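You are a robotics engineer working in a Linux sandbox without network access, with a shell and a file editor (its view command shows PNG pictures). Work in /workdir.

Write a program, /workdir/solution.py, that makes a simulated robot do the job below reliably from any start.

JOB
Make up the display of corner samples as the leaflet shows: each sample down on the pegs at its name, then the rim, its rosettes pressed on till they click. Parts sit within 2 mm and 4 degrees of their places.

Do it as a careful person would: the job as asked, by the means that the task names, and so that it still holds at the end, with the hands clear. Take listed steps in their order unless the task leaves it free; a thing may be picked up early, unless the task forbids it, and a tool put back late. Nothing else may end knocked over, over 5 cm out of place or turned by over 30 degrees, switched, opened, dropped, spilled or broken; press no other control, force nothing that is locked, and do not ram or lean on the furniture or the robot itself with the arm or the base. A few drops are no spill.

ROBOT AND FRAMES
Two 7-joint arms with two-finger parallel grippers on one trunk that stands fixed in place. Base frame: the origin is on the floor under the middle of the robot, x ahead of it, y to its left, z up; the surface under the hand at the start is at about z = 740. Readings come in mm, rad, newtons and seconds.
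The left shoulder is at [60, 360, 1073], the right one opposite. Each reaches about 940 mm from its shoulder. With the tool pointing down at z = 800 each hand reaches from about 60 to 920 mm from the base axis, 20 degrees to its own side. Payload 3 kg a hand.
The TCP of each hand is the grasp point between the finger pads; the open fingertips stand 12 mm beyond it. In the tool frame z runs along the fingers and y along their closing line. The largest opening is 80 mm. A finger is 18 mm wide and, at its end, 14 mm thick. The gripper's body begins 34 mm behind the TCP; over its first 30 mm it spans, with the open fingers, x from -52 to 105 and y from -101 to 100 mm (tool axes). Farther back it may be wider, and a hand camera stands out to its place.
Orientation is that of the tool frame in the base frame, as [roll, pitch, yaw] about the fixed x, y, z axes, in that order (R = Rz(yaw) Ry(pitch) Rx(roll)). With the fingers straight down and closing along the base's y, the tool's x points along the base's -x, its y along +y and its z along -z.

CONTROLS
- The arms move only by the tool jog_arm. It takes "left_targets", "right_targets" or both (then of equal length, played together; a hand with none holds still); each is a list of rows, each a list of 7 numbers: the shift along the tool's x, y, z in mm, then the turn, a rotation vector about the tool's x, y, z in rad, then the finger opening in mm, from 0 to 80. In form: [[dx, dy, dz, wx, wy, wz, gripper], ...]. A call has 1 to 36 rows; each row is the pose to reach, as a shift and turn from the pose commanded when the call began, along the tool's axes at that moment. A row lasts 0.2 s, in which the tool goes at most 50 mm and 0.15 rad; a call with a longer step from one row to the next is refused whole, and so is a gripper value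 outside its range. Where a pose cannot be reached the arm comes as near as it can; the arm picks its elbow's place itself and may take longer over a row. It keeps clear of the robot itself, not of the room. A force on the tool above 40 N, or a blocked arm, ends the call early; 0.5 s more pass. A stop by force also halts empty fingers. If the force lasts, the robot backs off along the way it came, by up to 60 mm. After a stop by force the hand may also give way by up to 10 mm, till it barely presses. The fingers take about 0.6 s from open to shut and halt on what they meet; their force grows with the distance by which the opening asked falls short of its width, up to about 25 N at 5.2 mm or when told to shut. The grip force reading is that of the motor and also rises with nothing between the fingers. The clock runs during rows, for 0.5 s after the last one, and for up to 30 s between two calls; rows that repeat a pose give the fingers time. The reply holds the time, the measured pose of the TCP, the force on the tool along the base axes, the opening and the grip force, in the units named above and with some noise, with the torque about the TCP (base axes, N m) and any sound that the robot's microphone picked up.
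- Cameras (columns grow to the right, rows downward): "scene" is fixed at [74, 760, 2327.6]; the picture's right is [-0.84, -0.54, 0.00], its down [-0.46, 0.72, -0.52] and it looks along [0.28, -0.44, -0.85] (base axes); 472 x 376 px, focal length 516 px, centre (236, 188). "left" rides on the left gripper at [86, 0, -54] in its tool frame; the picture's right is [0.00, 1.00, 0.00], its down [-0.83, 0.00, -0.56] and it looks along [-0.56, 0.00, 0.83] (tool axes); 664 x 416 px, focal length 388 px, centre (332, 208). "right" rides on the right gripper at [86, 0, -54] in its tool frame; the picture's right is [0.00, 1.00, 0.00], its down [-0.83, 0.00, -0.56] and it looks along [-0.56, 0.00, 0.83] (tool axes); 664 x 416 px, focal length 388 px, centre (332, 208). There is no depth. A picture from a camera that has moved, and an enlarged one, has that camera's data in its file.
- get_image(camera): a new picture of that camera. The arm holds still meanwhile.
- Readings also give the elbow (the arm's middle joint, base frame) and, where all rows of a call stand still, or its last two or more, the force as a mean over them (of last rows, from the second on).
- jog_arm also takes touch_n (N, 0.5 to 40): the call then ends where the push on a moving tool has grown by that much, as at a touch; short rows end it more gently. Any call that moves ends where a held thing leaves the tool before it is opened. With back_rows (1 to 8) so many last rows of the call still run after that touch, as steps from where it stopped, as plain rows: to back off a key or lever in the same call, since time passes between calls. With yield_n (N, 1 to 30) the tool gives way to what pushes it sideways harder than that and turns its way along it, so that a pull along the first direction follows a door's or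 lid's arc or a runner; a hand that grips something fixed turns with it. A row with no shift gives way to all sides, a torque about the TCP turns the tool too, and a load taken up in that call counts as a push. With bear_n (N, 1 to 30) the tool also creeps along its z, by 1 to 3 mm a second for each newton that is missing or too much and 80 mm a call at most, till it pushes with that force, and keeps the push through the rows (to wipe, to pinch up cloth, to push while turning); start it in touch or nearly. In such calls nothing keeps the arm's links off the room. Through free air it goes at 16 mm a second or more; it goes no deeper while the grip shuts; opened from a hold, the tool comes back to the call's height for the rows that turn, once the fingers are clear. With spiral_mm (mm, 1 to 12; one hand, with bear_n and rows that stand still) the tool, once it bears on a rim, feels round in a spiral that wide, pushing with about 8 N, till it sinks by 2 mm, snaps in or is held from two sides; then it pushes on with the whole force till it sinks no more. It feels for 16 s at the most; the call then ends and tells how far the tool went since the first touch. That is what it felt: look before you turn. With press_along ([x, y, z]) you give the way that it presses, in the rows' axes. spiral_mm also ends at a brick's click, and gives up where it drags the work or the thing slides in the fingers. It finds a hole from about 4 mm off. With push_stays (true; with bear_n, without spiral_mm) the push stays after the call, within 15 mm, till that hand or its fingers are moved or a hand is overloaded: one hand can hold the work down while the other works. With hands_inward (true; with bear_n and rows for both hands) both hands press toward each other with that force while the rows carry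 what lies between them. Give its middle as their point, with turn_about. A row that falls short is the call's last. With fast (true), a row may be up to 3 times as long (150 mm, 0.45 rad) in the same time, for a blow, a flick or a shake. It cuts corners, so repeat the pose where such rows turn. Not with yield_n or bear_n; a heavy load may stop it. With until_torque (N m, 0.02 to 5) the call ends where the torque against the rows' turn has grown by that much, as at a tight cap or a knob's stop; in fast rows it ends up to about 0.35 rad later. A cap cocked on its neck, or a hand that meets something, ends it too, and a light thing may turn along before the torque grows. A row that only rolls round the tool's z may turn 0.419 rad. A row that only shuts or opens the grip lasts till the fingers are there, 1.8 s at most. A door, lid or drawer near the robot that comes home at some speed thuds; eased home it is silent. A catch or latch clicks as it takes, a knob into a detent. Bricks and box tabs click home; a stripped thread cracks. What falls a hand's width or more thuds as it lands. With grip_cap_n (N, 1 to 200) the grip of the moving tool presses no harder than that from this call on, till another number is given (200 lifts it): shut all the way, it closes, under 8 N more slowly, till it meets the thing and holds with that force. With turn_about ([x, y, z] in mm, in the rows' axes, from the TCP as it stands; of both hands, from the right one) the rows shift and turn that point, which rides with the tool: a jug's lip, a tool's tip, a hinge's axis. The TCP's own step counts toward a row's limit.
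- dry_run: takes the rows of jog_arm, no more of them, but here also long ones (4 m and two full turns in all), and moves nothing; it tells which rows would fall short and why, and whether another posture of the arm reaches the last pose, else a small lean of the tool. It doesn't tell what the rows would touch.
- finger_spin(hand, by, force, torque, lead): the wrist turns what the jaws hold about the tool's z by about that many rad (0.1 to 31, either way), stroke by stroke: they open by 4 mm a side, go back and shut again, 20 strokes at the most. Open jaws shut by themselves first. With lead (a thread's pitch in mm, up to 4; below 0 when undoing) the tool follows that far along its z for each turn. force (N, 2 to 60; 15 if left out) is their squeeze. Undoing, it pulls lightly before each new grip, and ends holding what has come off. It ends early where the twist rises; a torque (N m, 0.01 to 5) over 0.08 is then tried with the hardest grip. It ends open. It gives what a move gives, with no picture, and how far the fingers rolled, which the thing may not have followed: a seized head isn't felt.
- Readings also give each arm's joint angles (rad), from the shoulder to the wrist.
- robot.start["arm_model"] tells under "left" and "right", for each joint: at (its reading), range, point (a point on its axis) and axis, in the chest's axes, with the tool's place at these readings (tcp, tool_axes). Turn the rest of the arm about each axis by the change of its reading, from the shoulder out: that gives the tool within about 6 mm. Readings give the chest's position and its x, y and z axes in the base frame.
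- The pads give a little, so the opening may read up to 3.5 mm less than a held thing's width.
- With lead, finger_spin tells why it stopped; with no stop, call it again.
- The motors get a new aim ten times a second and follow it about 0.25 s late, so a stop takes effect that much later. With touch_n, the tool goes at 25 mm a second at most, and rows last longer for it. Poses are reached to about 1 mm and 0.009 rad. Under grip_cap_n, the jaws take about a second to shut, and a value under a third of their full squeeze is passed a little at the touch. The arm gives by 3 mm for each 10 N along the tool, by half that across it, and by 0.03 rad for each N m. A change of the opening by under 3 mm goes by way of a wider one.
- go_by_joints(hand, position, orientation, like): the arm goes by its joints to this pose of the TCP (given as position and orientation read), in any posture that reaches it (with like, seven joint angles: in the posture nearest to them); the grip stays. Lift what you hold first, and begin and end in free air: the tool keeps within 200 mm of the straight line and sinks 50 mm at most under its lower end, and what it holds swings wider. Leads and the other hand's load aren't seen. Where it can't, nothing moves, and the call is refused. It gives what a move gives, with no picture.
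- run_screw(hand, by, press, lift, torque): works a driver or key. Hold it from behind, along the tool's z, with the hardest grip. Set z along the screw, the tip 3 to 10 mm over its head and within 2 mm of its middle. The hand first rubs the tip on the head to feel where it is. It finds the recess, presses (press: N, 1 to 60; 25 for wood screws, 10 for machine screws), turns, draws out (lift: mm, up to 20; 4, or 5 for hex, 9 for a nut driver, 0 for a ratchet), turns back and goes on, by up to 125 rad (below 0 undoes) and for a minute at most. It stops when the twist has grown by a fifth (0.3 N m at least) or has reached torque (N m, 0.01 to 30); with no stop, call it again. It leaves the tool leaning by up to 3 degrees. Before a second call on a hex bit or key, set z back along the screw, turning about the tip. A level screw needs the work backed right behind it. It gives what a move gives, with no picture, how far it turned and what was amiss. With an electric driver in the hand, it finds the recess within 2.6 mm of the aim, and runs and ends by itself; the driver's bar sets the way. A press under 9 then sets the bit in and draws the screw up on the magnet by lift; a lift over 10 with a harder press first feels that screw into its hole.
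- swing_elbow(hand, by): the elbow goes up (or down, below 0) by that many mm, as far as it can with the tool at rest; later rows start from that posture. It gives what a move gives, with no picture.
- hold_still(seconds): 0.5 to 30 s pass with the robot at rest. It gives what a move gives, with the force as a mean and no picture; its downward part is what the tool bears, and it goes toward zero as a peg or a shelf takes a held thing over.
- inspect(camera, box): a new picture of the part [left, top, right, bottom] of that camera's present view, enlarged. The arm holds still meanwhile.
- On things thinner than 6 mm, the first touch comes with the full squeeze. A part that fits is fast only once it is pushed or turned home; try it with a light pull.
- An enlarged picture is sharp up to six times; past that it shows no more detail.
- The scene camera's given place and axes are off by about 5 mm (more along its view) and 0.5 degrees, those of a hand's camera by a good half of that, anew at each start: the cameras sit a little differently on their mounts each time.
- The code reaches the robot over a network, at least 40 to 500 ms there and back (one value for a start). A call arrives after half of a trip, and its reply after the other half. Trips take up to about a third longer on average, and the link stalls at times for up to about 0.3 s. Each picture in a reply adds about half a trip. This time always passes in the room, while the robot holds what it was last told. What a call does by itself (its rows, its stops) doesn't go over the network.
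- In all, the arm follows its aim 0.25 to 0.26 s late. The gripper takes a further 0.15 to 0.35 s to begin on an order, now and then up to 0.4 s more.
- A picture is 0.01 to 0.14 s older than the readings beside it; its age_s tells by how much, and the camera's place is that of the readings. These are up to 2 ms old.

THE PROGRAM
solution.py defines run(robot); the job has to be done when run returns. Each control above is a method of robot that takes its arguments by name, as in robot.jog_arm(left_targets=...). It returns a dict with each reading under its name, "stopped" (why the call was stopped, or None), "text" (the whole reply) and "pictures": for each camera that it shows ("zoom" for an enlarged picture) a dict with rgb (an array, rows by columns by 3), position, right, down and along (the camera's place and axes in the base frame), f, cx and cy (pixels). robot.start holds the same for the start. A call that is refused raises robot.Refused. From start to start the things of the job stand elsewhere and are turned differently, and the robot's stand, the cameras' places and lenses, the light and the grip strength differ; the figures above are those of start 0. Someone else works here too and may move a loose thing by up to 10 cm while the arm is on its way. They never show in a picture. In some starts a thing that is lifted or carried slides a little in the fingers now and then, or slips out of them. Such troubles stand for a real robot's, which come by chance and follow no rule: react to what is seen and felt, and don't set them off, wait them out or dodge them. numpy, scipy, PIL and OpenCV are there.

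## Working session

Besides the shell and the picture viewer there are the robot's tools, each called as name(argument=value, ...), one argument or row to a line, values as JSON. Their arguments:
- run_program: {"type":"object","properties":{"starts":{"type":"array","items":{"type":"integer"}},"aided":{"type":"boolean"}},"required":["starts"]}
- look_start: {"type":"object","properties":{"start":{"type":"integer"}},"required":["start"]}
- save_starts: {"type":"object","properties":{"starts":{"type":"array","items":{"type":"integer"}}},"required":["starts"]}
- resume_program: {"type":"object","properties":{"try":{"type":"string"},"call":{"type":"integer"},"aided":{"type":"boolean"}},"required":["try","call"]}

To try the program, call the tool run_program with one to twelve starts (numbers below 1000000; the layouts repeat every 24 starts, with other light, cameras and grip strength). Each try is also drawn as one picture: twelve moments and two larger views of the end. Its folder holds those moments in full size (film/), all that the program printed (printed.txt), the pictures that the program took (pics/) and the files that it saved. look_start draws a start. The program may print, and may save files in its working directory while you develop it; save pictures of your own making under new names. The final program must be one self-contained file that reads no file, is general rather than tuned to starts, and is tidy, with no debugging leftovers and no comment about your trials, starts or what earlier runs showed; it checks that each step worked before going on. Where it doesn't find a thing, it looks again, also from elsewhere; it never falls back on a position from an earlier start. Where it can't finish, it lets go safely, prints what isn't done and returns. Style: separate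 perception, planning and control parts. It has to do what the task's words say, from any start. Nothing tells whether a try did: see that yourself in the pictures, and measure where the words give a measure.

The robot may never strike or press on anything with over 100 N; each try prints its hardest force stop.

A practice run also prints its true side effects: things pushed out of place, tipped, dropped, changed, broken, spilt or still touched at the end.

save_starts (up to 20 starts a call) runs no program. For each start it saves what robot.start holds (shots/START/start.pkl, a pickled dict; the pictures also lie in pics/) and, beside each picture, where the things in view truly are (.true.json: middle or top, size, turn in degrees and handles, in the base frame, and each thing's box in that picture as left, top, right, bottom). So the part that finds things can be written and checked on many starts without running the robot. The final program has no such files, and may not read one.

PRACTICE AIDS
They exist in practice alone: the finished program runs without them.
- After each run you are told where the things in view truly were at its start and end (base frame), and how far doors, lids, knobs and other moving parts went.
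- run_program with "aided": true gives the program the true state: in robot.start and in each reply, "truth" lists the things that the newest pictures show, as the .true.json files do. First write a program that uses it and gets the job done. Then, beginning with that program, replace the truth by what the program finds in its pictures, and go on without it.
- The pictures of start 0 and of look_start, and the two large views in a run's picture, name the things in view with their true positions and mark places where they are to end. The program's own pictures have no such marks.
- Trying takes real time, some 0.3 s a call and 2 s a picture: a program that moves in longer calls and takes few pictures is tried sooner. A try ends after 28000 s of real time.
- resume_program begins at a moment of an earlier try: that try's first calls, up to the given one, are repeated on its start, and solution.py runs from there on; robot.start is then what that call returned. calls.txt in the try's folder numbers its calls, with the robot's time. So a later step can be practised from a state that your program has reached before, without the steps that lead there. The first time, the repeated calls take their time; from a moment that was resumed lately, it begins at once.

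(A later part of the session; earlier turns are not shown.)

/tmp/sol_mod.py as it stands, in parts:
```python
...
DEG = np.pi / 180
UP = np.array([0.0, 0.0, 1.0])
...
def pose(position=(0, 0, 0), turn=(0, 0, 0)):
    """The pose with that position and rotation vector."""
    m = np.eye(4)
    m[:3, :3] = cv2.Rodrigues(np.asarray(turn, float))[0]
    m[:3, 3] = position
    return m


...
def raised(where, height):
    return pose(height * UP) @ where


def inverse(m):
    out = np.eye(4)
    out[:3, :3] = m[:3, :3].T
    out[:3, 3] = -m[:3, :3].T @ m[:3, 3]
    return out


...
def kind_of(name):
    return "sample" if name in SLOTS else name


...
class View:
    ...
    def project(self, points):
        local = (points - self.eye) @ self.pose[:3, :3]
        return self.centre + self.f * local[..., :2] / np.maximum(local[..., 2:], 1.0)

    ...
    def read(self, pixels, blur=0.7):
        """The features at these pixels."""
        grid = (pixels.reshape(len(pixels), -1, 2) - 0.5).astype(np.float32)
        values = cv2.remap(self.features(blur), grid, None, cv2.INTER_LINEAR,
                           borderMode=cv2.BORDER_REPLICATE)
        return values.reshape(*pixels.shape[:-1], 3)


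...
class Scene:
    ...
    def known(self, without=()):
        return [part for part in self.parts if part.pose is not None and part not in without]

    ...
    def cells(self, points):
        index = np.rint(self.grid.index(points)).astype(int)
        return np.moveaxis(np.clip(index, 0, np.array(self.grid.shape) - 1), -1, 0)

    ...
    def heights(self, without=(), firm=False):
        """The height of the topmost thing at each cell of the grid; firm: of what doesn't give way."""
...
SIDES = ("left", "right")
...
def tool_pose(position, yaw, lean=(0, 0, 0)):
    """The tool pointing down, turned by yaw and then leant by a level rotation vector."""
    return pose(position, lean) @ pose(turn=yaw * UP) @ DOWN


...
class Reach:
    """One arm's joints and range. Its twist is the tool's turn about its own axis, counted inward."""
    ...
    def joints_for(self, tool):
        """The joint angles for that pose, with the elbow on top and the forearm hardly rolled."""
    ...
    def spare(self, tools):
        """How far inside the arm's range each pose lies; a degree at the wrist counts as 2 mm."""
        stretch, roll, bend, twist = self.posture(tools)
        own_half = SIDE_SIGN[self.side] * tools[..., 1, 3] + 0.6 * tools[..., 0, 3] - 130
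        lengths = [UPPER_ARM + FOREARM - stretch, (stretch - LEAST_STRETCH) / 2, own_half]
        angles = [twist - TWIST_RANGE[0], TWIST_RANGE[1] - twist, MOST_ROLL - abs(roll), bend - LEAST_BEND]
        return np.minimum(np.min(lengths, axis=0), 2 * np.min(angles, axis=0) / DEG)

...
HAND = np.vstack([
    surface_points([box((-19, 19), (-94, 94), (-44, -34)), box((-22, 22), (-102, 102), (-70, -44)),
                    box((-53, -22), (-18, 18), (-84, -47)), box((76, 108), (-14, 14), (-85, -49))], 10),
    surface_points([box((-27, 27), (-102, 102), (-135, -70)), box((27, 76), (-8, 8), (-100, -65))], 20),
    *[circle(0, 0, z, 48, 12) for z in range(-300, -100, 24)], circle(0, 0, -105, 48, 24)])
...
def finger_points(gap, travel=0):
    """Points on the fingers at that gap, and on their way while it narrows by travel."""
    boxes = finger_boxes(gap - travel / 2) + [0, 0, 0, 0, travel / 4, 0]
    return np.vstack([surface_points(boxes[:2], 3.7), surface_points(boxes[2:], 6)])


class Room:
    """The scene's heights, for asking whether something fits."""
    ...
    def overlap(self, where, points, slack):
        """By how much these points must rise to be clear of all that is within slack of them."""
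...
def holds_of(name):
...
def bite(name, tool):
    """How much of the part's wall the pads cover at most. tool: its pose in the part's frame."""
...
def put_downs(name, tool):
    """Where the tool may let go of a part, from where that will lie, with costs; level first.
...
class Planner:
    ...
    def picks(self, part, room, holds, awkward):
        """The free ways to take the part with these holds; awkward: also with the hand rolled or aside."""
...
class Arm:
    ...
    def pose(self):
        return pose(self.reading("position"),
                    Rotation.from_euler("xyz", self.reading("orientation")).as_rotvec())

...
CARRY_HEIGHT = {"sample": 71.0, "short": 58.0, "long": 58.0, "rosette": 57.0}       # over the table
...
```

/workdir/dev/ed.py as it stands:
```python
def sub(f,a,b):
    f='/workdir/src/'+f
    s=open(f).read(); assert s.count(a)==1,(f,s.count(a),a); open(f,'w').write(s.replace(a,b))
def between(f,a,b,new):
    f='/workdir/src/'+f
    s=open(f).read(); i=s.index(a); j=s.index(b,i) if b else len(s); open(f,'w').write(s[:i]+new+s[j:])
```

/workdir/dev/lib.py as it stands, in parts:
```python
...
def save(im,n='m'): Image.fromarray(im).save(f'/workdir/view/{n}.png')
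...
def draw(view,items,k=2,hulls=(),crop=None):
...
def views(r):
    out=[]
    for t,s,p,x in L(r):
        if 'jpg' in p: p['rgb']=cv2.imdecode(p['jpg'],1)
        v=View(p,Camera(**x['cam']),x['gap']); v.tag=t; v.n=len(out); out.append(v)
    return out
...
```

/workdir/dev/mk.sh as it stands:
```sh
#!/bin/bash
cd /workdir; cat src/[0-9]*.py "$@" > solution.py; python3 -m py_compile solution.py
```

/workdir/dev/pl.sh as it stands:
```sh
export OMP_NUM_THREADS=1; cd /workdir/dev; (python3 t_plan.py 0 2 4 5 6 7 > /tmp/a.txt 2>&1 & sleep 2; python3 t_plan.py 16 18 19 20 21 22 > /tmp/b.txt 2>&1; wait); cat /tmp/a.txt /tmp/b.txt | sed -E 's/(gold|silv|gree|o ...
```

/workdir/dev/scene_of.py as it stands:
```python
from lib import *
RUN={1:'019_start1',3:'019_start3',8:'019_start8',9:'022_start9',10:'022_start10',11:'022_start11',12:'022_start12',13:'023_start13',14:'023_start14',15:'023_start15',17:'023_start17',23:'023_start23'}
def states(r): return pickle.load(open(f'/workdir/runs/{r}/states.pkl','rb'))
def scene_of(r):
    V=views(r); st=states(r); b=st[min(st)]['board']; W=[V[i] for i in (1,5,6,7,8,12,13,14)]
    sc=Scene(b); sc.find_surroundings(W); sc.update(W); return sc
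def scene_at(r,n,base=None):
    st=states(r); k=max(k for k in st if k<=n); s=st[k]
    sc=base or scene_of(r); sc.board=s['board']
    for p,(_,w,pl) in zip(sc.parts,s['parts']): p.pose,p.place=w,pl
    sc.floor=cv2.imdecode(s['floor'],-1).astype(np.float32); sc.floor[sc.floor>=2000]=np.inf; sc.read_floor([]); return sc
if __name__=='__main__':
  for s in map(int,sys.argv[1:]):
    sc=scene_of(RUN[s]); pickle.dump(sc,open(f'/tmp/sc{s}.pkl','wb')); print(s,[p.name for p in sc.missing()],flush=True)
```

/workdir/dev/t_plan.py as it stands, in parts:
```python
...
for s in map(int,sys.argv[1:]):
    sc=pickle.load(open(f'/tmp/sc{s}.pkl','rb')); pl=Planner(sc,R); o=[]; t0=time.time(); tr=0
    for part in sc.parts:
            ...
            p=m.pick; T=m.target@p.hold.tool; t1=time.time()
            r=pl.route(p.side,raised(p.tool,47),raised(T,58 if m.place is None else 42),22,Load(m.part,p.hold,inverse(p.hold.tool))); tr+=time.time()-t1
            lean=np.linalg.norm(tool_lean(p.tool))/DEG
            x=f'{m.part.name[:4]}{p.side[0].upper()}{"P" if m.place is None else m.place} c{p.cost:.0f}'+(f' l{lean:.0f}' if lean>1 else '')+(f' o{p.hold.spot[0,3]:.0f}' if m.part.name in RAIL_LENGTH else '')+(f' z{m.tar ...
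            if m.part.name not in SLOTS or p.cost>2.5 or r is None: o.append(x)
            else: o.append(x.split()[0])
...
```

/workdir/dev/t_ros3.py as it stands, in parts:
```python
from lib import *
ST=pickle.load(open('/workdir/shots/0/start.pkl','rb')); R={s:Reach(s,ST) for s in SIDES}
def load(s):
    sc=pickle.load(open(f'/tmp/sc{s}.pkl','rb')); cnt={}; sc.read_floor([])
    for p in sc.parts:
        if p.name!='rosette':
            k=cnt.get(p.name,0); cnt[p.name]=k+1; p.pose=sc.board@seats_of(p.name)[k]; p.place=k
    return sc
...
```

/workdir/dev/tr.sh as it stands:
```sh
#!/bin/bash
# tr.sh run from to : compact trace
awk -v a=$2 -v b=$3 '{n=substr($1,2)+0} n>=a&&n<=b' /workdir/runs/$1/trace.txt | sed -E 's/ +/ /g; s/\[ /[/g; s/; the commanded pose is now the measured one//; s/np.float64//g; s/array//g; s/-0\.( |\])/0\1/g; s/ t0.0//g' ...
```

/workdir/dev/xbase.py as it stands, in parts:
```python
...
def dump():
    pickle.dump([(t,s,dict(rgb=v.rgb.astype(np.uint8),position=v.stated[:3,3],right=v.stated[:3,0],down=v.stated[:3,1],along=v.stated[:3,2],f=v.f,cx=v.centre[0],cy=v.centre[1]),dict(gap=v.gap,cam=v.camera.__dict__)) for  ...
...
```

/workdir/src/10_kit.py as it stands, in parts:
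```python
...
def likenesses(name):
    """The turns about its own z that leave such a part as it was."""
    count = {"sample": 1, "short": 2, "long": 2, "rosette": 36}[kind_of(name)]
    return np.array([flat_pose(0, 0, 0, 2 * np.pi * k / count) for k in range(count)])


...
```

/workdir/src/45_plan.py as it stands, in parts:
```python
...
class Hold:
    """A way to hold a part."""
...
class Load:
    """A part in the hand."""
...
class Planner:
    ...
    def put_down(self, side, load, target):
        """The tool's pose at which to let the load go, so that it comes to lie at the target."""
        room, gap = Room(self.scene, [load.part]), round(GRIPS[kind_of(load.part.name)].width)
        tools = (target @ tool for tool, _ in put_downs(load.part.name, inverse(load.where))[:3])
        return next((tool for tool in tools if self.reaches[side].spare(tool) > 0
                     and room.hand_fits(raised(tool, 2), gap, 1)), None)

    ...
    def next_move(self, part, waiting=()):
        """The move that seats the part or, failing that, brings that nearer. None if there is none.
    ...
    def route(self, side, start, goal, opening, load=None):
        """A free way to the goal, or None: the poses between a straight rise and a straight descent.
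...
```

View /workdir/view/m.png

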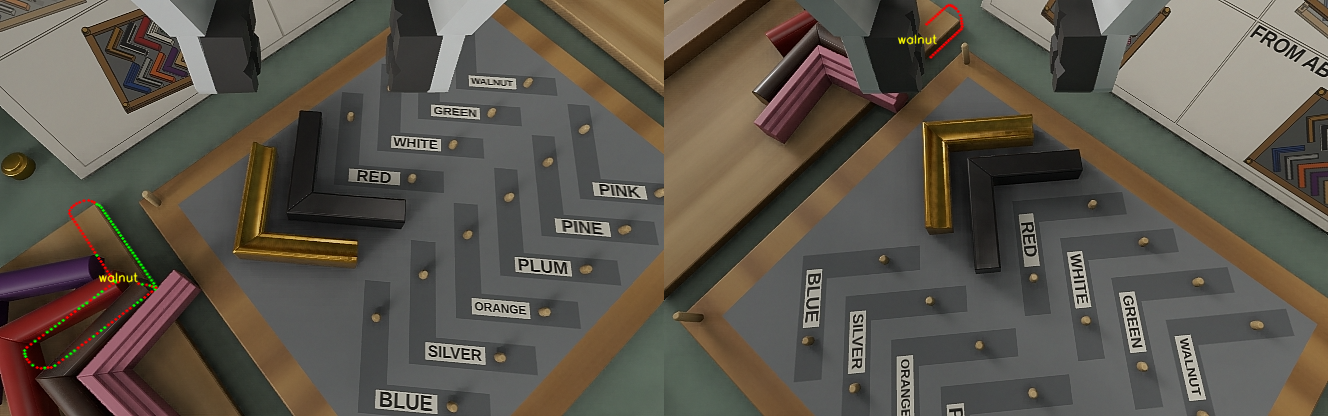

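```bash
cd /workdir; cat > /tmp/t3.py <<'EOF'
from scene_of import *
r='038_start24'; V=views(r); sc=scene_of(r); pickle.dump(sc,open('/tmp/sc24.pkl','wb')); st=states(r); print(list(st))
sc=scene_at(r,640,sc)
p=[p for p in sc.known() if p.place is None]
print([(q.name,q.middle,q.pose[:3,2]) for q in p])
ims=[]
for k in (142,143,144,146):
    v=V[k]; im=draw(v,[(q.shape,q.pose) for q in p if np.linalg.norm(q.middle-(872,-370,750))<20],k=3); c=((v.size-v.project(np.array([872,-370,750.])))*3).astype(int)
    im=cv2.copyMakeBorder(im,300,300,300,300,0); ims.append(im[c[1]+100:c[1]+500,c[0]+50:c[0]+550])
save(np.vstack([np.hstack(ims[:2]),np.hstack(ims[2:])]))
EOF
dev/py /tmp/t3.py; dev/tr.sh 038_start24 560 649 200
```

```text
[56, 84, 141, 184, 214, 234, 249, 271, 286, 301, 316, 332, 349, 358, 392, 443, 475, 508, 531, 554, 559, 608, 612, 620, 628, 636, 657, 659, 660, 661, 662, 663, 664, 665]
[('rosette', array([ 872.21, -370.1 ,  751.2 ]), array([ 0.76, -0.02,  0.65]))]
[564] refit rosette True [-0.1 -0.1 0.1] r[3.5 0.9 15. ] q0.77 pics [116, 115]
[564] refit rosette True [0.4 -0.2 0. ] r[0 0. 0.] q0.73 pics [115, 116]
[564] find_missing (([872.5, -370. , 751. ]),) [] -> [] pic 117
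[568] refit rosette True [-0.2 -0.2 0 ] r[0. 0 0] q0.73 pics [117, 118]
[573] refit rosette True [0.1 0 0. ] r[0 0. 0] q0.77 pics [119, 117, 118]
[573] MOVE rosette right [921. -330.7 739.3] y-0.0 spot [-3. 0.] lean 26 open 61 off [12. 0] c10.9 spare3 -> None [441.3 -449.7 739.3] y135.0 t 1004.3
[578] took gap 19.6 twist 56 q7 54 elbow [388. -362. 1094.]
[581] inhand True d [0.7 0.2 0. ] r [0.0, 0.0, 0.0] [0.84, 0.86] pic 121
[589] refit rosette True [0.5 0.1 0. ] r[0 0 0] q0.72 pics [122, 123]
[593] refit rosette True [0 0 0.] r[0. 0. 0.] q0.76 pics [124, 122, 123]
[593] MOVE rosette right [442.4 -450. 739.3] y135.2 spot [0. 0.] lean 0 open 37 off [0. 0] c0.0 spare49 -> 3 [512.1 -244.6 767.8] y0.9 t 1036.1
[597] took gap 19.3 twist 148 q7 149 elbow [188. -391. 1374.]
[600] inhand True d [0 0.2 0. ] r [-0.0, -0.0, 0.0] [0.85, 0.86] pic 126
[600] board [0 0] -0.0 0.71
[603] !! 1053.2 stopped in row 6 (right hand): the force on the tool changed by as much as was asked; the commanded pose now lies on the row's line, as far along as the tool got {'heard': 'snap'}
[603] lowered -0.3 F [-0.6 -1.1 -1.6] xy [-0.3 0. ] al (2, 0.46)
[604] snap True [0.1 0. -0.4] F [-5.9 -2.2 15.5]
[608] sits rosette True (('[-1.1 0.5 0 ] r[0 0 0]', 0.85), 0.85, [127])
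[612] refit rosette True [0.3 0. -0.5] r[-4.2 -3. -14.8] q0.78 pics [128, 129]
[612] RECOVER there is no way to take a rosette
[616] refit rosette True [-0.6 0 0.4] r[4.2 3.2 14.8] q0.77 pics [130, 131]
[616] find_missing (([872.7, -370.1, 750.6]),) [] -> [] pic 132
[620] refit rosette True [0.3 0.1 0.4] r[1.8 -1.8 0.1] q0.77 pics [132, 133]
[620] RECOVER there is no way to take a rosette
[624] refit rosette True [-0.2 0. -0.6] r[-0.9 1.3 0 ] q0.74 pics [134, 135]
[624] find_missing (([872.4, -370.1, 751.4]),) [] -> [] pic 136
[628] refit rosette True [0.4 0.1 -0.2] r[-4.9 -2.9 -14.8] q0.77 pics [136, 137]
[628] RECOVER there is no way to take a rosette
[632] refit rosette True [-0.6 0.2 0.5] r[4.5 3.3 14.8] q0.76 pics [139, 138]
[632] find_missing (([872.7, -370. , 750.7]),) [] -> [] pic 140
[636] refit rosette True [0.1 -0.3 0 ] r[0 0. 0.] q0.71 pics [140, 141]
[636] RECOVER there is no way to take a rosette
[640] refit rosette True [0.1 0. -0.3] r[-0.9 -0.5 -14.8] q0.76 pics [143, 142]
[640] find_missing (([872.2, -370.1, 751.2]),) [] -> [] pic 144
[644] refit rosette True [0.1 0 0.1] r[-2.9 -3.6 0. ] q0.78 pics [144, 145]
[649] refit rosette True [0.1 -0.2 -0.1] r[5.8 0.8 14.4] q0.75 pics [146, 144, 145]
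[649] MOVE rosette right [868.2 -370. 746.7] y10.3 t46.2 spot [5.5 0. ] lean 7 open 38 off [1.4 0.4] c23.2 spare3 -> None [439.9 -359.8 739.3] y180.0 t 1125.1
```

View /workdir/view/m.png

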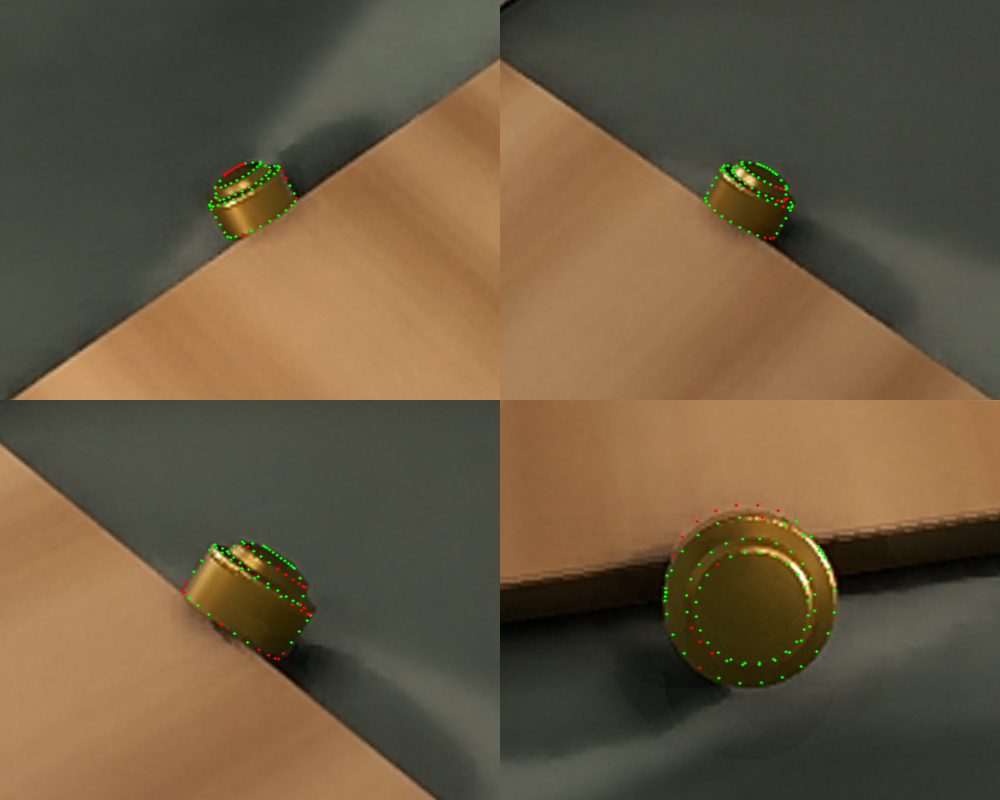

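```bash
cd /workdir; cat > /tmp/t4.py <<'EOF'
from scene_of import *
ST=pickle.load(open('/workdir/shots/0/start.pkl','rb')); R={s:Reach(s,ST) for s in SIDES}
r='038_start24'; sc=pickle.load(open('/tmp/sc24.pkl','rb'))
for n in (612,640):
  sc=scene_at(r,n,sc); pl=Planner(sc,R)
  p=[p for p in sc.known() if p.place is None][0]; print(p.middle,p.pose[:3,2],'table',sc.table)
  room=Room(sc,[p],firm=True)
  c=sc.cells(p.middle); print(room.heights[c[0]-14:c[0]+4,c[1]]-sc.table)
  stances=p.pose@likenesses('rosette'); print(len(stances))
  for hold in holds_of('rosette'):
    tools=stances@hold.tool
    for st,t in zip(stances,tools):
        slant=np.arcsin((st@hold.spot)[2,1]); sp=R['right'].spare(t)
        if abs(slant)<.2 and t[2,2]<-.5 and sp>-5:
            pivot=hold.spot@pose(7*UP); tool=st@pivot@pose(turn=(-slant,0,0))@inverse(pivot)@hold.tool
            if n==640 and abs(slant)<.1: print('rel',round(np.arctan2(-hold.tool[0,2],-hold.tool[2,2])/DEG),'spot',hold.spot[0,3],'tool',tool[:3,3].round(1),'z',tool[:3,2],'spare',round(R['right'].spare(tool)),'ov',round(room.overlap(tool,finger_points(26),1),1),round(room.overlap(tool,HAND,2),1),'bite',round(bite('rosette',inverse(st)@tool),1),'pd',len(put_downs('rosette',hold.tool)))
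  print([(round(k.cost,1),k.tool[:3,2]) for k in pl.picks(p,room,holds_of('rosette'),True)])
EOF
dev/py /tmp/t4.py; grep -n "ROSETTE_PROFILE\s*=" src/10_kit.py; grep -n "def likenesses" -A10 src/10_kit.py; grep -n "def finger_boxes" -A8 src/*.py
```

```text
[ 872.72 -370.12  750.59] [0.72 0.07 0.69] table 739.3223109206978
[11. 11. 11. 11. 11. 11. 11. 11. 11. 11. 11. 11. 11. 11. 11. 11. 11. 11.]
36
[]
[ 872.21 -370.1   751.2 ] [ 0.76 -0.02  0.65] table 739.3223109206978
[11. 11. 11. 11. 11. 11. 11. 11. 11. 11. 11. 11. 11. 11. 11. 11. 11. 11.]
36
rel -55 spot 0.0 tool [ 870.9 -370.   755.5] z [ 0.1  -0.01 -0.99] spare 6 ov 7.4 -36.3 bite 9.3 pd 10
rel -55 spot 0.0 tool [ 870.6 -369.9  758.5] z [ 0.1  -0.01 -0.99] spare 7 ov 4.4 -39.3 bite 9.3 pd 10
rel -65 spot 0.0 tool [ 870.1 -369.9  755.4] z [ 0.27 -0.02 -0.96] spare 35 ov 8.7 -22.6 bite 9.3 pd 10
rel -65 spot 0.0 tool [ 869.3 -369.9  758.2] z [ 0.27 -0.02 -0.96] spare 36 ov 5.8 -25.5 bite 9.3 pd 10
rel 57 spot 0.0 tool [ 870.8 -370.   755.5] z [ 0.14 -0.02 -0.99] spare 12 ov 7.7 -35.5 bite 9.3 pd 10
rel 57 spot 0.0 tool [ 870.4 -369.9  758.5] z [ 0.14 -0.02 -0.99] spare 13 ov 4.7 -38.5 bite 9.3 pd 10
rel 65 spot 0.0 tool [ 870.1 -369.9  755.4] z [ 0.27 -0.02 -0.96] spare 35 ov 8.7 -31.8 bite 9.3 pd 10
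rel 65 spot 0.0 tool [ 869.3 -369.9  758.2] z [ 0.27 -0.02 -0.96] spare 36 ov 5.8 -34.7 bite 9.3 pd 10
rel 73 spot 0.0 tool [ 869.4 -369.9  755.1] z [ 0.4  -0.03 -0.91] spare 53 ov 9.5 -26.2 bite 9.3 pd 10
rel 73 spot 0.0 tool [ 868.2 -369.8  757.9] z [ 0.4  -0.03 -0.91] spare 55 ov 6.8 -29.0 bite 9.3 pd 11
rel 81 spot 0.0 tool [ 868.8 -369.9  754.8] z [ 0.53 -0.04 -0.85] spare 54 ov 10.2 -16.3 bite 9.3 pd 10
rel 81 spot 0.0 tool [ 867.2 -369.7  757.3] z [ 0.53 -0.04 -0.85] spare 54 ov 7.6 -18.8 bite 9.3 pd 11
rel 89 spot 0.0 tool [ 868.3 -369.8  754.4] z [ 0.64 -0.04 -0.77] spare 18 ov 10.6 -6.1 bite 9.3 pd 10
rel 89 spot 0.0 tool [ 866.3 -369.7  756.7] z [ 0.64 -0.04 -0.77] spare 20 ov 8.3 -8.4 bite 9.3 pd 10
rel 97 spot 0.0 tool [ 867.8 -369.8  753.9] z [ 0.74 -0.05 -0.67] spare 8 ov 10.9 4.3 bite 9.3 pd 9
rel 97 spot 0.0 tool [ 865.5 -369.7  755.9] z [ 0.74 -0.05 -0.67] spare 8 ov 8.9 2.3 bite 9.3 pd 9
[]
34:ROSETTE_PROFILE = [(10.5, 0), (10.5, 9.3), (8, 9.7), (6.9, 12.6), (3.5, 14.1)]   # (radius, height)
257:def likenesses(name):
258-    """The turns about its own z that leave such a part as it was."""
259-    count = {"sample": 1, "short": 2, "long": 2, "rosette": 36}[kind_of(name)]
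260-    return np.array([flat_pose(0, 0, 0, 2 * np.pi * k / count) for k in range(count)])
261-
262-
263-def finger_boxes(gap):
264-    """Pads first, then the two shanks, in the tool's frame."""
265-    g = gap / 2
266-    return np.array([box((-9, 9), (s * g, s * (g + 14.5)), (-7.5, 11.5)) for s in (1, -1)]
267-                    + [box((-10.5, 10.5), (s * (g + 5), s * (g + 27)), (-35, -7.5)) for s in (1, -1)])
src/10_kit.py:263:def finger_boxes(gap):
src/10_kit.py-264-    """Pads first, then the two shanks, in the tool's frame."""
src/10_kit.py-265-    g = gap / 2
src/10_kit.py-266-    return np.array([box((-9, 9), (s * g, s * (g + 14.5)), (-7.5, 11.5)) for s in (1, -1)]
src/10_kit.py-267-                    + [box((-10.5, 10.5), (s * (g + 5), s * (g + 27)), (-35, -7.5)) for s in (1, -1)])
src/10_kit.py-268-
src/10_kit.py-269-
```

```bash
cd /workdir; cat > /tmp/e6.py <<'EOF'
from ed import *
between('45_plan.py','''        holds += [Hold(np.eye(4), tool_pose(5 * UP''','''    return holds
''','''        holds += [Hold(np.eye(4), tool_pose(5 * UP, 0, (0, lean * DEG, 0)) @ pose((aside, 0, -depth)),
                       8 + abs(lean) / 8 + abs(aside) / 3, False)
                  for lean in (*range(-35, -70, -10), *range(57, 170, 8))
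                  for aside, depth in ((0, 5), (0, 8), (5, 7), (-5, 7), (8, 7), (-8, 7))]
''')
EOF
dev/py /tmp/e6.py; cat > /tmp/t4.py <<'EOF'
from scene_of import *
ST=pickle.load(open('/workdir/shots/0/start.pkl','rb')); R={s:Reach(s,ST) for s in SIDES}
r='038_start24'; sc=pickle.load(open('/tmp/sc24.pkl','rb'))
for n in (612,620,628,640):
  sc=scene_at(r,n,sc); pl=Planner(sc,R)
  p=[p for p in sc.known() if p.place is None][0]; print(p.middle,p.pose[:3,2],'table',sc.table)
  room=Room(sc,[p],firm=True)
  c=sc.cells(p.middle); print('edge',[int(872-15+np.argmax(room.heights[c[0]-15:c[0]+20,c[1]+d]<sc.table+1)) for d in range(-36,37,6)])
  t0=time.time(); P=sorted(pl.picks(p,room,holds_of('rosette'),True),key=lambda k:k.cost)
  print(len(P),round(time.time()-t0,1),[(round(k.cost,1),k.tool[:3,3].round().tolist(),round(k.tool[0,2],2),k.opening,round(bite('rosette',inverse(k.stance)@k.tool),1)) for k in P[:3]])
  m=pl.next_move(p)
  if m:
    k=m.pick; load=Load(p,k.hold,inverse(k.tool)@k.stance,inverse(k.tool)@k.stance); T=pl.put_down(k.side,load,m.target); print('move',k.cost,m.target[:3,3],T[:3,3],T[:3,2],T[:3,0],R[k.side].joints_for(T))
    t0=time.time(); w=pl.route(k.side,raised(k.tool,50),raised(T,57),20,load); print(round(time.time()-t0,1))
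    for t in w: print('   ',t[:3,3],R[k.side].joints_for(t))
EOF
dev/py /tmp/t4.py | sed -E 's/np.float64//g; s/ +/ /g'
```

```text
[ 872.72 -370.12 750.59] [0.72 0.07 0.69] table 739.3223109206978
edge [865, 865, 865, 865, 873, 876, 877, 876, 870, 865, 865, 865, 865]
14 0.2 [((21.3), [876.0, -370.0, 760.0], (0.45), 37, (5.6)), ((22.2), [876.0, -370.0, 760.0], (0.46), 34, (6.0)), ((22.6), [877.0, -370.0, 762.0], (0.32), 37, (4.6))]
move 21.320804911962075 [ 472.96 -554.26 739.32] [ 473.61 -554.13 759.19] [-0.75 -0.01 -0.66] [-0.66 0.01 0.75] [-0.33 0.75 -0. 1.86 -0.26 1.37 -0.16]
0.7
 [ 875.96 -369.84 810.33] [-0.01 1.02 0. 1.32 0.09 0.33 -3.31]
 [ 818.48 -396.16 811.17] [-0.05 0.88 0. 1.51 0.08 0.47 -2.87]
 [ 761. -422.49 812.01] [-0.09 0.77 0. 1.64 0.04 0.64 -2.42]
 [ 703.53 -448.82 812.84] [-0.14 0.7 -0. 1.72 -0. 0.82 -1.97]
 [ 646.05 -475.15 813.68] [-0.18 0.65 -0. 1.78 -0.05 1. -1.52]
 [ 588.57 -501.47 814.52] [-0.23 0.63 -0. 1.82 -0.11 1.16 -1.07]
 [ 531.09 -527.8 815.36] [-0.28 0.62 -0. 1.86 -0.18 1.32 -0.63]
 [ 473.61 -554.13 816.19] [-0.33 0.62 -0. 1.9 -0.26 1.45 -0.18]
[ 872.45 -370.08 751.4 ] [ 0.74 -0.04 0.67] table 739.3223109206978
edge [865, 865, 865, 865, 872, 876, 877, 876, 870, 865, 865, 865, 865]
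13 0.2 [((20.8), [875.0, -370.0, 761.0], (0.55), 37, (5.6)), ((21.6), [877.0, -370.0, 762.0], (0.3), 37, (5.1)), ((21.6), [877.0, -370.0, 762.0], (0.3), 37, (5.1))]
move 20.792763883867284 [ 472.96 -554.26 739.32] [ 473.52 -554.21 759.58] [-0.75 -0. -0.66] [-0.66 0. 0.75] [-0.33 0.75 -0. 1.86 -0.26 1.37 -0.17]
0.7
 [ 874.55 -370.2 810.97] [-0.02 1.01 -0.01 1.4 -0.13 0.14 -2.97]
 [ 817.26 -396.49 811.77] [-0.05 0.86 -0. 1.6 -0.04 0.31 -2.65]
 [ 759.97 -422.77 812.57] [-0.09 0.75 -0. 1.72 -0.03 0.51 -2.26]
 [ 702.68 -449.06 813.37] [-0.13 0.67 -0. 1.79 -0.04 0.71 -1.86]
 [ 645.39 -475.35 814.18] [-0.18 0.63 -0. 1.83 -0.08 0.92 -1.45]
 [ 588.1 -501.64 814.98] [-0.23 0.6 -0. 1.86 -0.12 1.11 -1.03]
 [ 530.81 -527.92 815.78] [-0.28 0.61 -0. 1.88 -0.18 1.29 -0.61]
 [ 473.52 -554.21 816.58] [-0.33 0.62 -0. 1.89 -0.25 1.45 -0.19]
[ 872.71 -370.01 750.66] [0.72 0.06 0.7 ] table 739.3223109206978
edge [865, 865, 865, 865, 872, 877, 877, 875, 870, 865, 865, 865, 865]
13 0.2 [((21.3), [876.0, -370.0, 760.0], (0.45), 37, (5.6)), ((22.1), [876.0, -370.0, 760.0], (0.46), 34, (6.0)), ((22.4), [877.0, -370.0, 762.0], (0.33), 37, (4.6))]
move 21.270613638010524 [ 472.96 -554.26 739.32] [ 473.57 -554.17 759.1 ] [-0.75 -0.01 -0.66] [-0.66 0.01 0.75] [-0.33 0.75 -0. 1.86 -0.26 1.37 -0.17]
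0.7
 [ 875.93 -369.74 810.31] [-0.01 1.02 0. 1.33 0.1 0.32 -3.31]
 [ 818.45 -396.09 811.13] [-0.05 0.88 0. 1.51 0.08 0.47 -2.87]
 [ 760.97 -422.44 811.96] [-0.09 0.77 0. 1.64 0.05 0.64 -2.42]
 [ 703.49 -448.78 812.79] [-0.14 0.7 0. 1.72 0. 0.82 -1.97]
 [ 646.01 -475.13 813.62] [-0.18 0.65 -0. 1.78 -0.05 1. -1.52]
 [ 588.53 -501.48 814.44] [-0.23 0.63 -0. 1.82 -0.11 1.16 -1.08]
 [ 531.05 -527.82 815.27] [-0.28 0.62 -0. 1.86 -0.18 1.32 -0.63]
 [ 473.57 -554.17 816.1 ] [-0.33 0.62 -0. 1.9 -0.25 1.45 -0.19]
[ 872.21 -370.1 751.2 ] [ 0.76 -0.02 0.65] table 739.3223109206978
edge [866, 866, 866, 866, 873, 876, 878, 877, 871, 866, 866, 866, 866]
11 0.2 [((20.8), [875.0, -370.0, 761.0], (0.53), 37, (5.6)), ((21.8), [877.0, -370.0, 762.0], (0.27), 37, (5.1)), ((21.8), [877.0, -370.0, 762.0], (0.27), 37, (5.1))]
move 20.816155992553725 [ 472.96 -554.26 739.32] [ 473.52 -554.05 759.59] [-0.75 -0.02 -0.66] [-0.66 0.02 0.75] [-0.33 0.75 -0. 1.86 -0.27 1.37 -0.15]
0.6
 [ 874.56 -370.14 810.71] [-0.01 1.01 -0.01 1.39 -0.12 0.18 -2.99]
 [ 817.27 -396.41 811.55] [-0.05 0.86 -0. 1.58 -0.05 0.35 -2.65]
 [ 759.97 -422.69 812.39] [-0.09 0.75 -0. 1.7 -0.04 0.54 -2.26]
 [ 702.68 -448.96 813.23] [-0.13 0.68 -0. 1.77 -0.05 0.74 -1.85]
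 [ 645.39 -475.23 814.07] [-0.18 0.63 -0. 1.82 -0.09 0.93 -1.44]
 [ 588.1 -501.5 814.91] [-0.22 0.61 -0. 1.85 -0.13 1.12 -1.02]
 [ 530.81 -527.78 815.75] [-0.27 0.61 -0. 1.88 -0.19 1.3 -0.6 ]
 [ 473.52 -554.05 816.59] [-0.33 0.62 -0. 1.9 -0.26 1.45 -0.17]
```

```bash
cd /workdir; python3 - <<'EOF'
s=open('dev/t_plan.py').read()
s=s.replace("Load(m.part,p.hold,inverse(p.hold.tool))","Load(m.part,p.hold,inverse(p.hold.tool),inverse(p.hold.tool))")
s=s.replace("""' '+''.join('S' if w else 'j' for _,w in r[1:-1]) if len(r)>3 or not r[1][1] else ''""","f' S{len(r)-1}' if len(r)>2 else ''")
s=s.replace("raised(p.tool,47),raised(T,58 if m.place is None else 42)","raised(p.tool,CARRY_HEIGHT[kind_of(m.part.name)]-11),raised(T,CARRY_HEIGHT[kind_of(m.part.name)]-14.5*(m.place is not None))")
s=s.replace("p.cost>2.5 or r is None","p.cost>2.5 or r is None or len(r)>2")
open('dev/t_plan.py','w').write(s)
EOF
ls /tmp/sc*.pkl | wc -l; time bash dev/pl.sh 2>&1 | cut -c1-420; grep -n "route(" dev/*.py | cut -c1-80
```

```text
26
Traceback (most recent call last):
  File "/workdir/dev/t_plan.py", line 8, in <module>
    m=pl.next_move(part)
  File "/tmp/sol_mod.py", line 1888, in next_move
    room, endings = Room(self.scene, [part], firm=True), self.endings(part)
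                                                         ~~~~~~~~~~~~^^^^^^
  File "/tmp/sol_mod.py", line 1739, in endings
    room, name = Room(self.scene, [part]), part.name
                 ~~~~^^^^^^^^^^^^^^^^^^^^
  File "/tmp/sol_mod.py", line 1491, in __init__
    self.scene, self.heights, self.widened = scene, scene.heights(without, firm), {}
                                                    ~~~~~~~~~~~~~^^^^^^^^^^^^^^^
  File "/tmp/sol_mod.py", line 1339, in heights
    heights = self.ground + (0 if firm else self.fluff)
                                            ^^^^^^^^^^
AttributeError: 'Scene' object has no attribute 'fluff'
Traceback (most recent call last):
  File "/workdir/dev/t_plan.py", line 8, in <module>
    m=pl.next_move(part)
  File "/tmp/sol_mod.py", line 1888, in next_move
    room, endings = Room(self.scene, [part], firm=True), self.endings(part)
                                                         ~~~~~~~~~~~~^^^^^^
  File "/tmp/sol_mod.py", line 1739, in endings
    room, name = Room(self.scene, [part]), part.name
                 ~~~~^^^^^^^^^^^^^^^^^^^^
  File "/tmp/sol_mod.py", line 1491, in __init__
    self.scene, self.heights, self.widened = scene, scene.heights(without, firm), {}
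                                                    ~~~~~~~~~~~~~^^^^^^^^^^^^^^^
  File "/tmp/sol_mod.py", line 1339, in heights
    heights = self.ground + (0 if firm else self.fluff)
                                            ^^^^^^^^^^
AttributeError: 'Scene' object has no attribute 'fluff'
dev/t_plan.py:11:            r=pl.route(p.side,raised(p.tool,CARRY_HEIGHT[kind_o
dev/t_ros3.py:18:        if P.cost>7: o.append(f'{part.middle[:2].round()} a{P.h
real	0m2.590s
user	0m1.020s
sys	0m0.123s
```

```bash
cd /workdir; sed -i "s/sc=pickle.load(open(f'\/tmp\/sc{s}.pkl','rb')); pl=/sc=pickle.load(open(f'\/tmp\/sc{s}.pkl','rb')); sc.read_floor([]); pl=/" dev/t_plan.py; time bash dev/pl.sh 2>&1 | cut -c1-420
```

```text
0 13 2 longR1 c2 o21 z0t0s86, longR0 c1 l10 o-25 z8t4s41 S2, roseL0 c2 l20, roseR1 c1 l10 S2, roseRP c9 l37 S2, 
2 14 3 shorL1 c6 o65, longR1 c1 o66 z0t0s78 S8, longR0 c1 l10 o-70 z8t8s34 S2, roseLP c8 l26 S2, roseR3 c5 l26 S2
4 10 3 whitRP c8 l26 S2, shorLP c0 l5 o0, shorL1 c1 o-65 S2, longR1 c0 o21 z0t0s93 S4, longR0 c1 l10 o-70 z8t0s27 S2, 
5 10 2 redR0 c3 l10, whitRP c11 l32 S2, shorLP c0 l4 o0, longR1 c0 o21 z0t0s81, longRP c0 l17 o0 S3, longR0 c0 o-25 z8t4s46, roseR1 c5 l26 S2, 
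6 10 2 shorLP c3 o-90, longRP c19 l23 o-150 S3, longL1 c0 o-21 z0t0s99, longR0 c1 l10 o-25 z8t0s29 S2, roseL0 c0 l10 S2, roseR1 c5 l26 S2, roseR3 c10 l26 S2
7 14 2 longR1 c0 o21 z0t0s76, longRP c1 l7 o25 S5, longR0 c0 o-25 z0t0s45, roseL0 c2 l20, roseR1 c5 l20, roseRP c9 l37 S5, 
16 17 3 longR1 c0 o21 z0t0s81, longRP c10 l12 o-116 S7, longR0 c0 o-25 z8t4s46, roseLP c15 l47 S6, roseR1 c3 l20 S2, roseRP c10 l26 S2, 
18 13 2 shorL0 c5 o0, longR1 c0 o21 z0t0s81, longR0 c0 o-25 z8t4s46 S2, roseR1 c4 l20 S2, roseRP c15 l42 S5, 
19 10 3 shorL1 c1 o-65 S2, longR1 c0 o21 z0t0s100, longRP c1 l4 o-45 S8, longL0 c1 l10 o-21 z8t4s29, roseL2 c2 l20 S2
20 13 2 shorLP c6 l16 o0, longR1 c2 o21 z0t0s93, longR0 c1 l10 o-70 z8t4s39 S2, roseLP c14 l47 S6, roseR1 c5 l26 S2, roseR3 c2 l20 S2, 
21 13 2 shorLP c0 l13 o0, longR1 c0 o21 z0t0s100, longRP c1 l4 o-45 S7, longR0 c1 l10 o70 z8t8s4, roseL0 c5 l26, roseRP c8 l32, roseR1 c2 l20
22 10 2 shorL1 c1 o-65 S2, longR1 c3 o-116 z0t0s82 S3, longR0 c3 o-116 z0t0s14, roseR1 c4 l20 S2, roseRP c15 l7, roseL2 c7 l20 S2
real	1m19.530s
user	2m25.473s
sys	0m1.753s
```

```bash
cd /workdir; dev/mk.sh dev/dbg.py
```

```text
(no output)
```

run_program(
  starts=[48,68,49,57],
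)

```text
start 48: the program ran to its end; ended at 1382 s after 752 calls; force stops 0; side effects: none; picture: runs/039_start48/film.png
truly, at the start (base frame, mm): gold corner sample middle [566.0, 212.0, 761.0], turned 137.0 degrees; black corner sample middle [679.0, -346.0, 760.0], turned 135.0 degrees; red corner sample middle [702.0, 216.0, 761.0], turned 137.0 degrees; white corner sample middle [770.0, -346.0, 761.0], turned 135.0 degrees; green corner sample middle [543.0, -346.0, 760.0], turned 135.0 degrees; brown corner sample middle [656.0, 215.0, 761.0], turned 137.0 degrees; blue corner sample middle [634.0, -346.0, 761.0], turned 135.0 degrees; silver corner sample middle [520.0, 210.0, 761.0], turned 137.0 degrees; orange corner sample middle [588.0, -346.0, 760.0], turned 135.0 degrees; purple corner sample middle [747.0, 218.0, 761.0], turned 137.0 degrees; beige corner sample middle [725.0, -346.0, 760.0], turned 135.0 degrees; pink corner sample middle [611.0, 213.0, 761.0], turned 137.0 degrees; short rim rail middle [654.0, 310.0, 758.0], turned 2.0 degrees; long rim rail middle [680.0, -441.0, 758.0], turned 0.0 degrees; short rim rail middle [653.0, 358.0, 758.0], turned 2.0 degrees; long rim rail middle [680.0, -489.0, 758.0], turned 0.0 degrees
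truly, at the end (base frame, mm): gold corner sample middle [721.0, 23.0, 764.0], turned -135.0 degrees; black corner sample middle [721.0, -23.0, 763.0], turned -135.0 degrees; red corner sample middle [720.0, -68.0, 764.0], turned -135.0 degrees; white corner sample middle [720.0, -114.0, 764.0], turned -135.0 degrees; green corner sample middle [720.0, -159.0, 763.0], turned -136.0 degrees; brown corner sample middle [720.0, -205.0, 764.0], turned -135.0 degrees; blue corner sample middle [590.0, 23.0, 764.0], turned -135.0 degrees; silver corner sample middle [590.0, -22.0, 764.0], turned -136.0 degrees; orange corner sample middle [590.0, -68.0, 763.0], turned -135.0 degrees; purple corner sample middle [589.0, -113.0, 764.0], turned -135.0 degrees; beige corner sample middle [589.0, -159.0, 763.0], turned -135.0 degrees; pink corner sample middle [589.0, -204.0, 764.0], turned -135.0 degrees; short rim rail middle [656.0, 105.0, 761.0], turned 0.0 degrees; long rim rail middle [514.0, -65.0, 761.0], turned 90.0 degrees; short rim rail middle [654.0, -237.0, 761.0], turned 180.0 degrees; long rim rail middle [796.0, -67.0, 761.0], turned 90.0 degrees
Setback: the black sample slipped out of the fingers.
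Setback: the black sample slipped out of the fingers.
Setback: the white sample slipped out of the fingers.
Setback: the fingers missed a short rail.
Setback: a rosette slipped out of the fingers.
The display is made up.

start 68: the program ran to its end; ended at 1352 s after 727 calls; force stops 1, the hardest at 40 N; side effects: none; picture: runs/039_start68/film.png
truly, at the start (base frame, mm): gold corner sample middle [573.0, 264.0, 761.0], turned 135.0 degrees; black corner sample middle [684.0, -306.0, 760.0], turned 133.0 degrees; red corner sample middle [709.0, 264.0, 761.0], turned 135.0 degrees; white corner sample middle [775.0, -309.0, 761.0], turned 133.0 degrees; green corner sample middle [547.0, -302.0, 760.0], turned 133.0 degrees; brown corner sample middle [664.0, 264.0, 761.0], turned 135.0 degrees; blue corner sample middle [638.0, -305.0, 761.0], turned 133.0 degrees; silver corner sample middle [527.0, 264.0, 761.0], turned 135.0 degrees; orange corner sample middle [593.0, -303.0, 760.0], turned 133.0 degrees; purple corner sample middle [755.0, 264.0, 761.0], turned 135.0 degrees; beige corner sample middle [729.0, -307.0, 760.0], turned 133.0 degrees; pink corner sample middle [618.0, 264.0, 761.0], turned 135.0 degrees; short rim rail middle [665.0, 359.0, 758.0], turned 0.0 degrees; long rim rail middle [682.0, -401.0, 758.0], turned -2.0 degrees; short rim rail middle [661.0, 460.0, 752.0], turned 171.0 degrees; long rim rail middle [681.0, -449.0, 758.0], turned -2.0 degrees
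truly, at the end (base frame, mm): gold corner sample middle [715.0, 76.0, 764.0], turned -136.0 degrees; black corner sample middle [714.0, 31.0, 763.0], turned -136.0 degrees; red corner sample middle [713.0, -15.0, 764.0], turned -136.0 degrees; white corner sample middle [713.0, -60.0, 764.0], turned -136.0 degrees; green corner sample middle [711.0, -106.0, 763.0], turned -136.0 degrees; brown corner sample middle [711.0, -151.0, 764.0], turned -136.0 degrees; blue corner sample middle [584.0, 78.0, 764.0], turned -136.0 degrees; silver corner sample middle [583.0, 33.0, 764.0], turned -136.0 degrees; orange corner sample middle [582.0, -12.0, 763.0], turned -135.0 degrees; purple corner sample middle [582.0, -58.0, 764.0], turned -136.0 degrees; beige corner sample middle [581.0, -104.0, 763.0], turned -136.0 degrees; pink corner sample middle [580.0, -149.0, 764.0], turned -136.0 degrees; short rim rail middle [651.0, 160.0, 761.0], turned -1.0 degrees; long rim rail middle [789.0, -14.0, 761.0], turned 89.0 degrees; short rim rail middle [645.0, -182.0, 761.0], turned 179.0 degrees; long rim rail middle [507.0, -9.0, 761.0], turned 89.0 degrees
Setback: the hand met something beside a short rail.
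The display is made up.

start 49: the program ran to its end; ended at 809 s after 355 calls; force stops 0; side effects: none; picture: runs/039_start49/film.png
truly, at the start (base frame, mm): gold corner sample middle [569.0, 235.0, 761.0], turned 135.0 degrees; black corner sample middle [679.0, -346.0, 760.0], turned 135.0 degrees; red corner sample middle [706.0, 234.0, 761.0], turned 135.0 degrees; white corner sample middle [770.0, -346.0, 761.0], turned 135.0 degrees; green corner sample middle [542.0, -346.0, 760.0], turned 135.0 degrees; brown corner sample middle [660.0, 234.0, 761.0], turned 135.0 degrees; blue corner sample middle [633.0, -346.0, 761.0], turned 135.0 degrees; silver corner sample middle [524.0, 235.0, 761.0], turned 135.0 degrees; orange corner sample middle [588.0, -346.0, 760.0], turned 135.0 degrees; purple corner sample middle [751.0, 234.0, 761.0], turned 135.0 degrees; beige corner sample middle [724.0, -346.0, 760.0], turned 135.0 degrees; pink corner sample middle [615.0, 235.0, 761.0], turned 135.0 degrees; short rim rail middle [662.0, 329.0, 758.0], turned 0.0 degrees; long rim rail middle [680.0, -441.0, 758.0], turned 0.0 degrees; short rim rail middle [609.0, 427.0, 755.0], turned -156.0 degrees; long rim rail middle [680.0, -489.0, 758.0], turned 0.0 degrees
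truly, at the end (base frame, mm): gold corner sample middle [717.0, 23.0, 764.0], turned -135.0 degrees; black corner sample middle [718.0, -22.0, 763.0], turned -135.0 degrees; red corner sample middle [718.0, -67.0, 764.0], turned -135.0 degrees; white corner sample middle [718.0, -114.0, 764.0], turned -135.0 degrees; green corner sample middle [718.0, -159.0, 763.0], turned -135.0 degrees; brown corner sample middle [283.0, 55.0, 750.0], turned 135.0 degrees; blue corner sample middle [402.0, -21.0, 750.0], turned -180.0 degrees; silver corner sample middle [405.0, 145.0, 750.0], turned 135.0 degrees; orange corner sample middle [560.0, -337.0, 760.0], turned 139.0 degrees; purple corner sample middle [751.0, 234.0, 761.0], turned 135.0 degrees; beige corner sample middle [410.0, -320.0, 749.0], turned -179.0 degrees; pink corner sample middle [349.0, -82.0, 750.0], turned 90.0 degrees; short rim rail middle [662.0, 329.0, 758.0], turned 0.0 degrees; long rim rail middle [680.0, -441.0, 758.0], turned 0.0 degrees; short rim rail middle [609.0, 427.0, 755.0], turned -156.0 degrees; long rim rail middle [680.0, -489.0, 758.0], turned 0.0 degrees
Setback: the orange sample is not where it was.
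Setback: the white sample is not where it was.
Setback: the walnut sample is not where it was.
Setback: the walnut sample is not where it was.
Setback: the walnut sample is not where it was.
Setback: the walnut sample is not where it was.
Setback: the walnut sample is not where it was.
Setback: the walnut sample is not where it was.
Setback: there is no way to take the walnut sample.
Setback: the walnut sample is not where it was.
Setback: the walnut sample is not where it was.
Setback: the walnut sample is not where it was.
Stopped: the walnut sample could not be seated.
Not done: the walnut sample, the blue sample, the silver sample, the orange sample, the plum sample, the pine sample, the pink sample, a short rail, a short rail, a long rail, a long rail, a rosette, a rosette, a rosette, a rosette.

start 57: the program ran to its end; ended at 1323 s after 679 calls; force stops 0; side effects: none; picture: runs/039_start57/film.png
truly, at the start (base frame, mm): gold corner sample middle [567.0, 226.0, 761.0], turned 133.0 degrees; black corner sample middle [679.0, -346.0, 760.0], turned 135.0 degrees; red corner sample middle [704.0, 222.0, 761.0], turned 133.0 degrees; white corner sample middle [770.0, -346.0, 761.0], turned 135.0 degrees; green corner sample middle [543.0, -346.0, 760.0], turned 135.0 degrees; brown corner sample middle [658.0, 223.0, 761.0], turned 133.0 degrees; blue corner sample middle [634.0, -346.0, 761.0], turned 135.0 degrees; silver corner sample middle [522.0, 228.0, 761.0], turned 133.0 degrees; orange corner sample middle [588.0, -346.0, 760.0], turned 135.0 degrees; purple corner sample middle [749.0, 220.0, 761.0], turned 133.0 degrees; beige corner sample middle [725.0, -346.0, 760.0], turned 135.0 degrees; pink corner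 sample middle [613.0, 225.0, 761.0], turned 133.0 degrees; short rim rail middle [662.0, 318.0, 758.0], turned -2.0 degrees; long rim rail middle [680.0, -441.0, 758.0], turned 0.0 degrees; short rim rail middle [664.0, 366.0, 758.0], turned -2.0 degrees; long rim rail middle [669.0, -567.0, 747.0], turned -6.0 degrees
truly, at the end (base frame, mm): gold corner sample middle [719.0, 23.0, 764.0], turned -135.0 degrees; black corner sample middle [719.0, -22.0, 763.0], turned -136.0 degrees; red corner sample middle [719.0, -68.0, 764.0], turned -135.0 degrees; white corner sample middle [719.0, -113.0, 764.0], turned -135.0 degrees; green corner sample middle [719.0, -159.0, 763.0], turned -135.0 degrees; brown corner sample middle [719.0, -205.0, 764.0], turned -135.0 degrees; blue corner sample middle [588.0, 23.0, 764.0], turned -135.0 degrees; silver corner sample middle [588.0, -23.0, 764.0], turned -135.0 degrees; orange corner sample middle [589.0, -68.0, 763.0], turned -135.0 degrees; purple corner sample middle [588.0, -113.0, 764.0], turned -135.0 degrees; beige corner sample middle [588.0, -159.0, 763.0], turned -135.0 degrees; pink corner sample middle [588.0, -204.0, 764.0], turned -135.0 degrees; short rim rail middle [654.0, 105.0, 761.0], turned 180.0 degrees; long rim rail middle [513.0, -66.0, 761.0], turned 90.0 degrees; short rim rail middle [654.0, -237.0, 761.0], turned 180.0 degrees; long rim rail middle [795.0, -66.0, 761.0], turned 90.0 degrees
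Setback: the pine sample is not where it was.
The display is made up.
```

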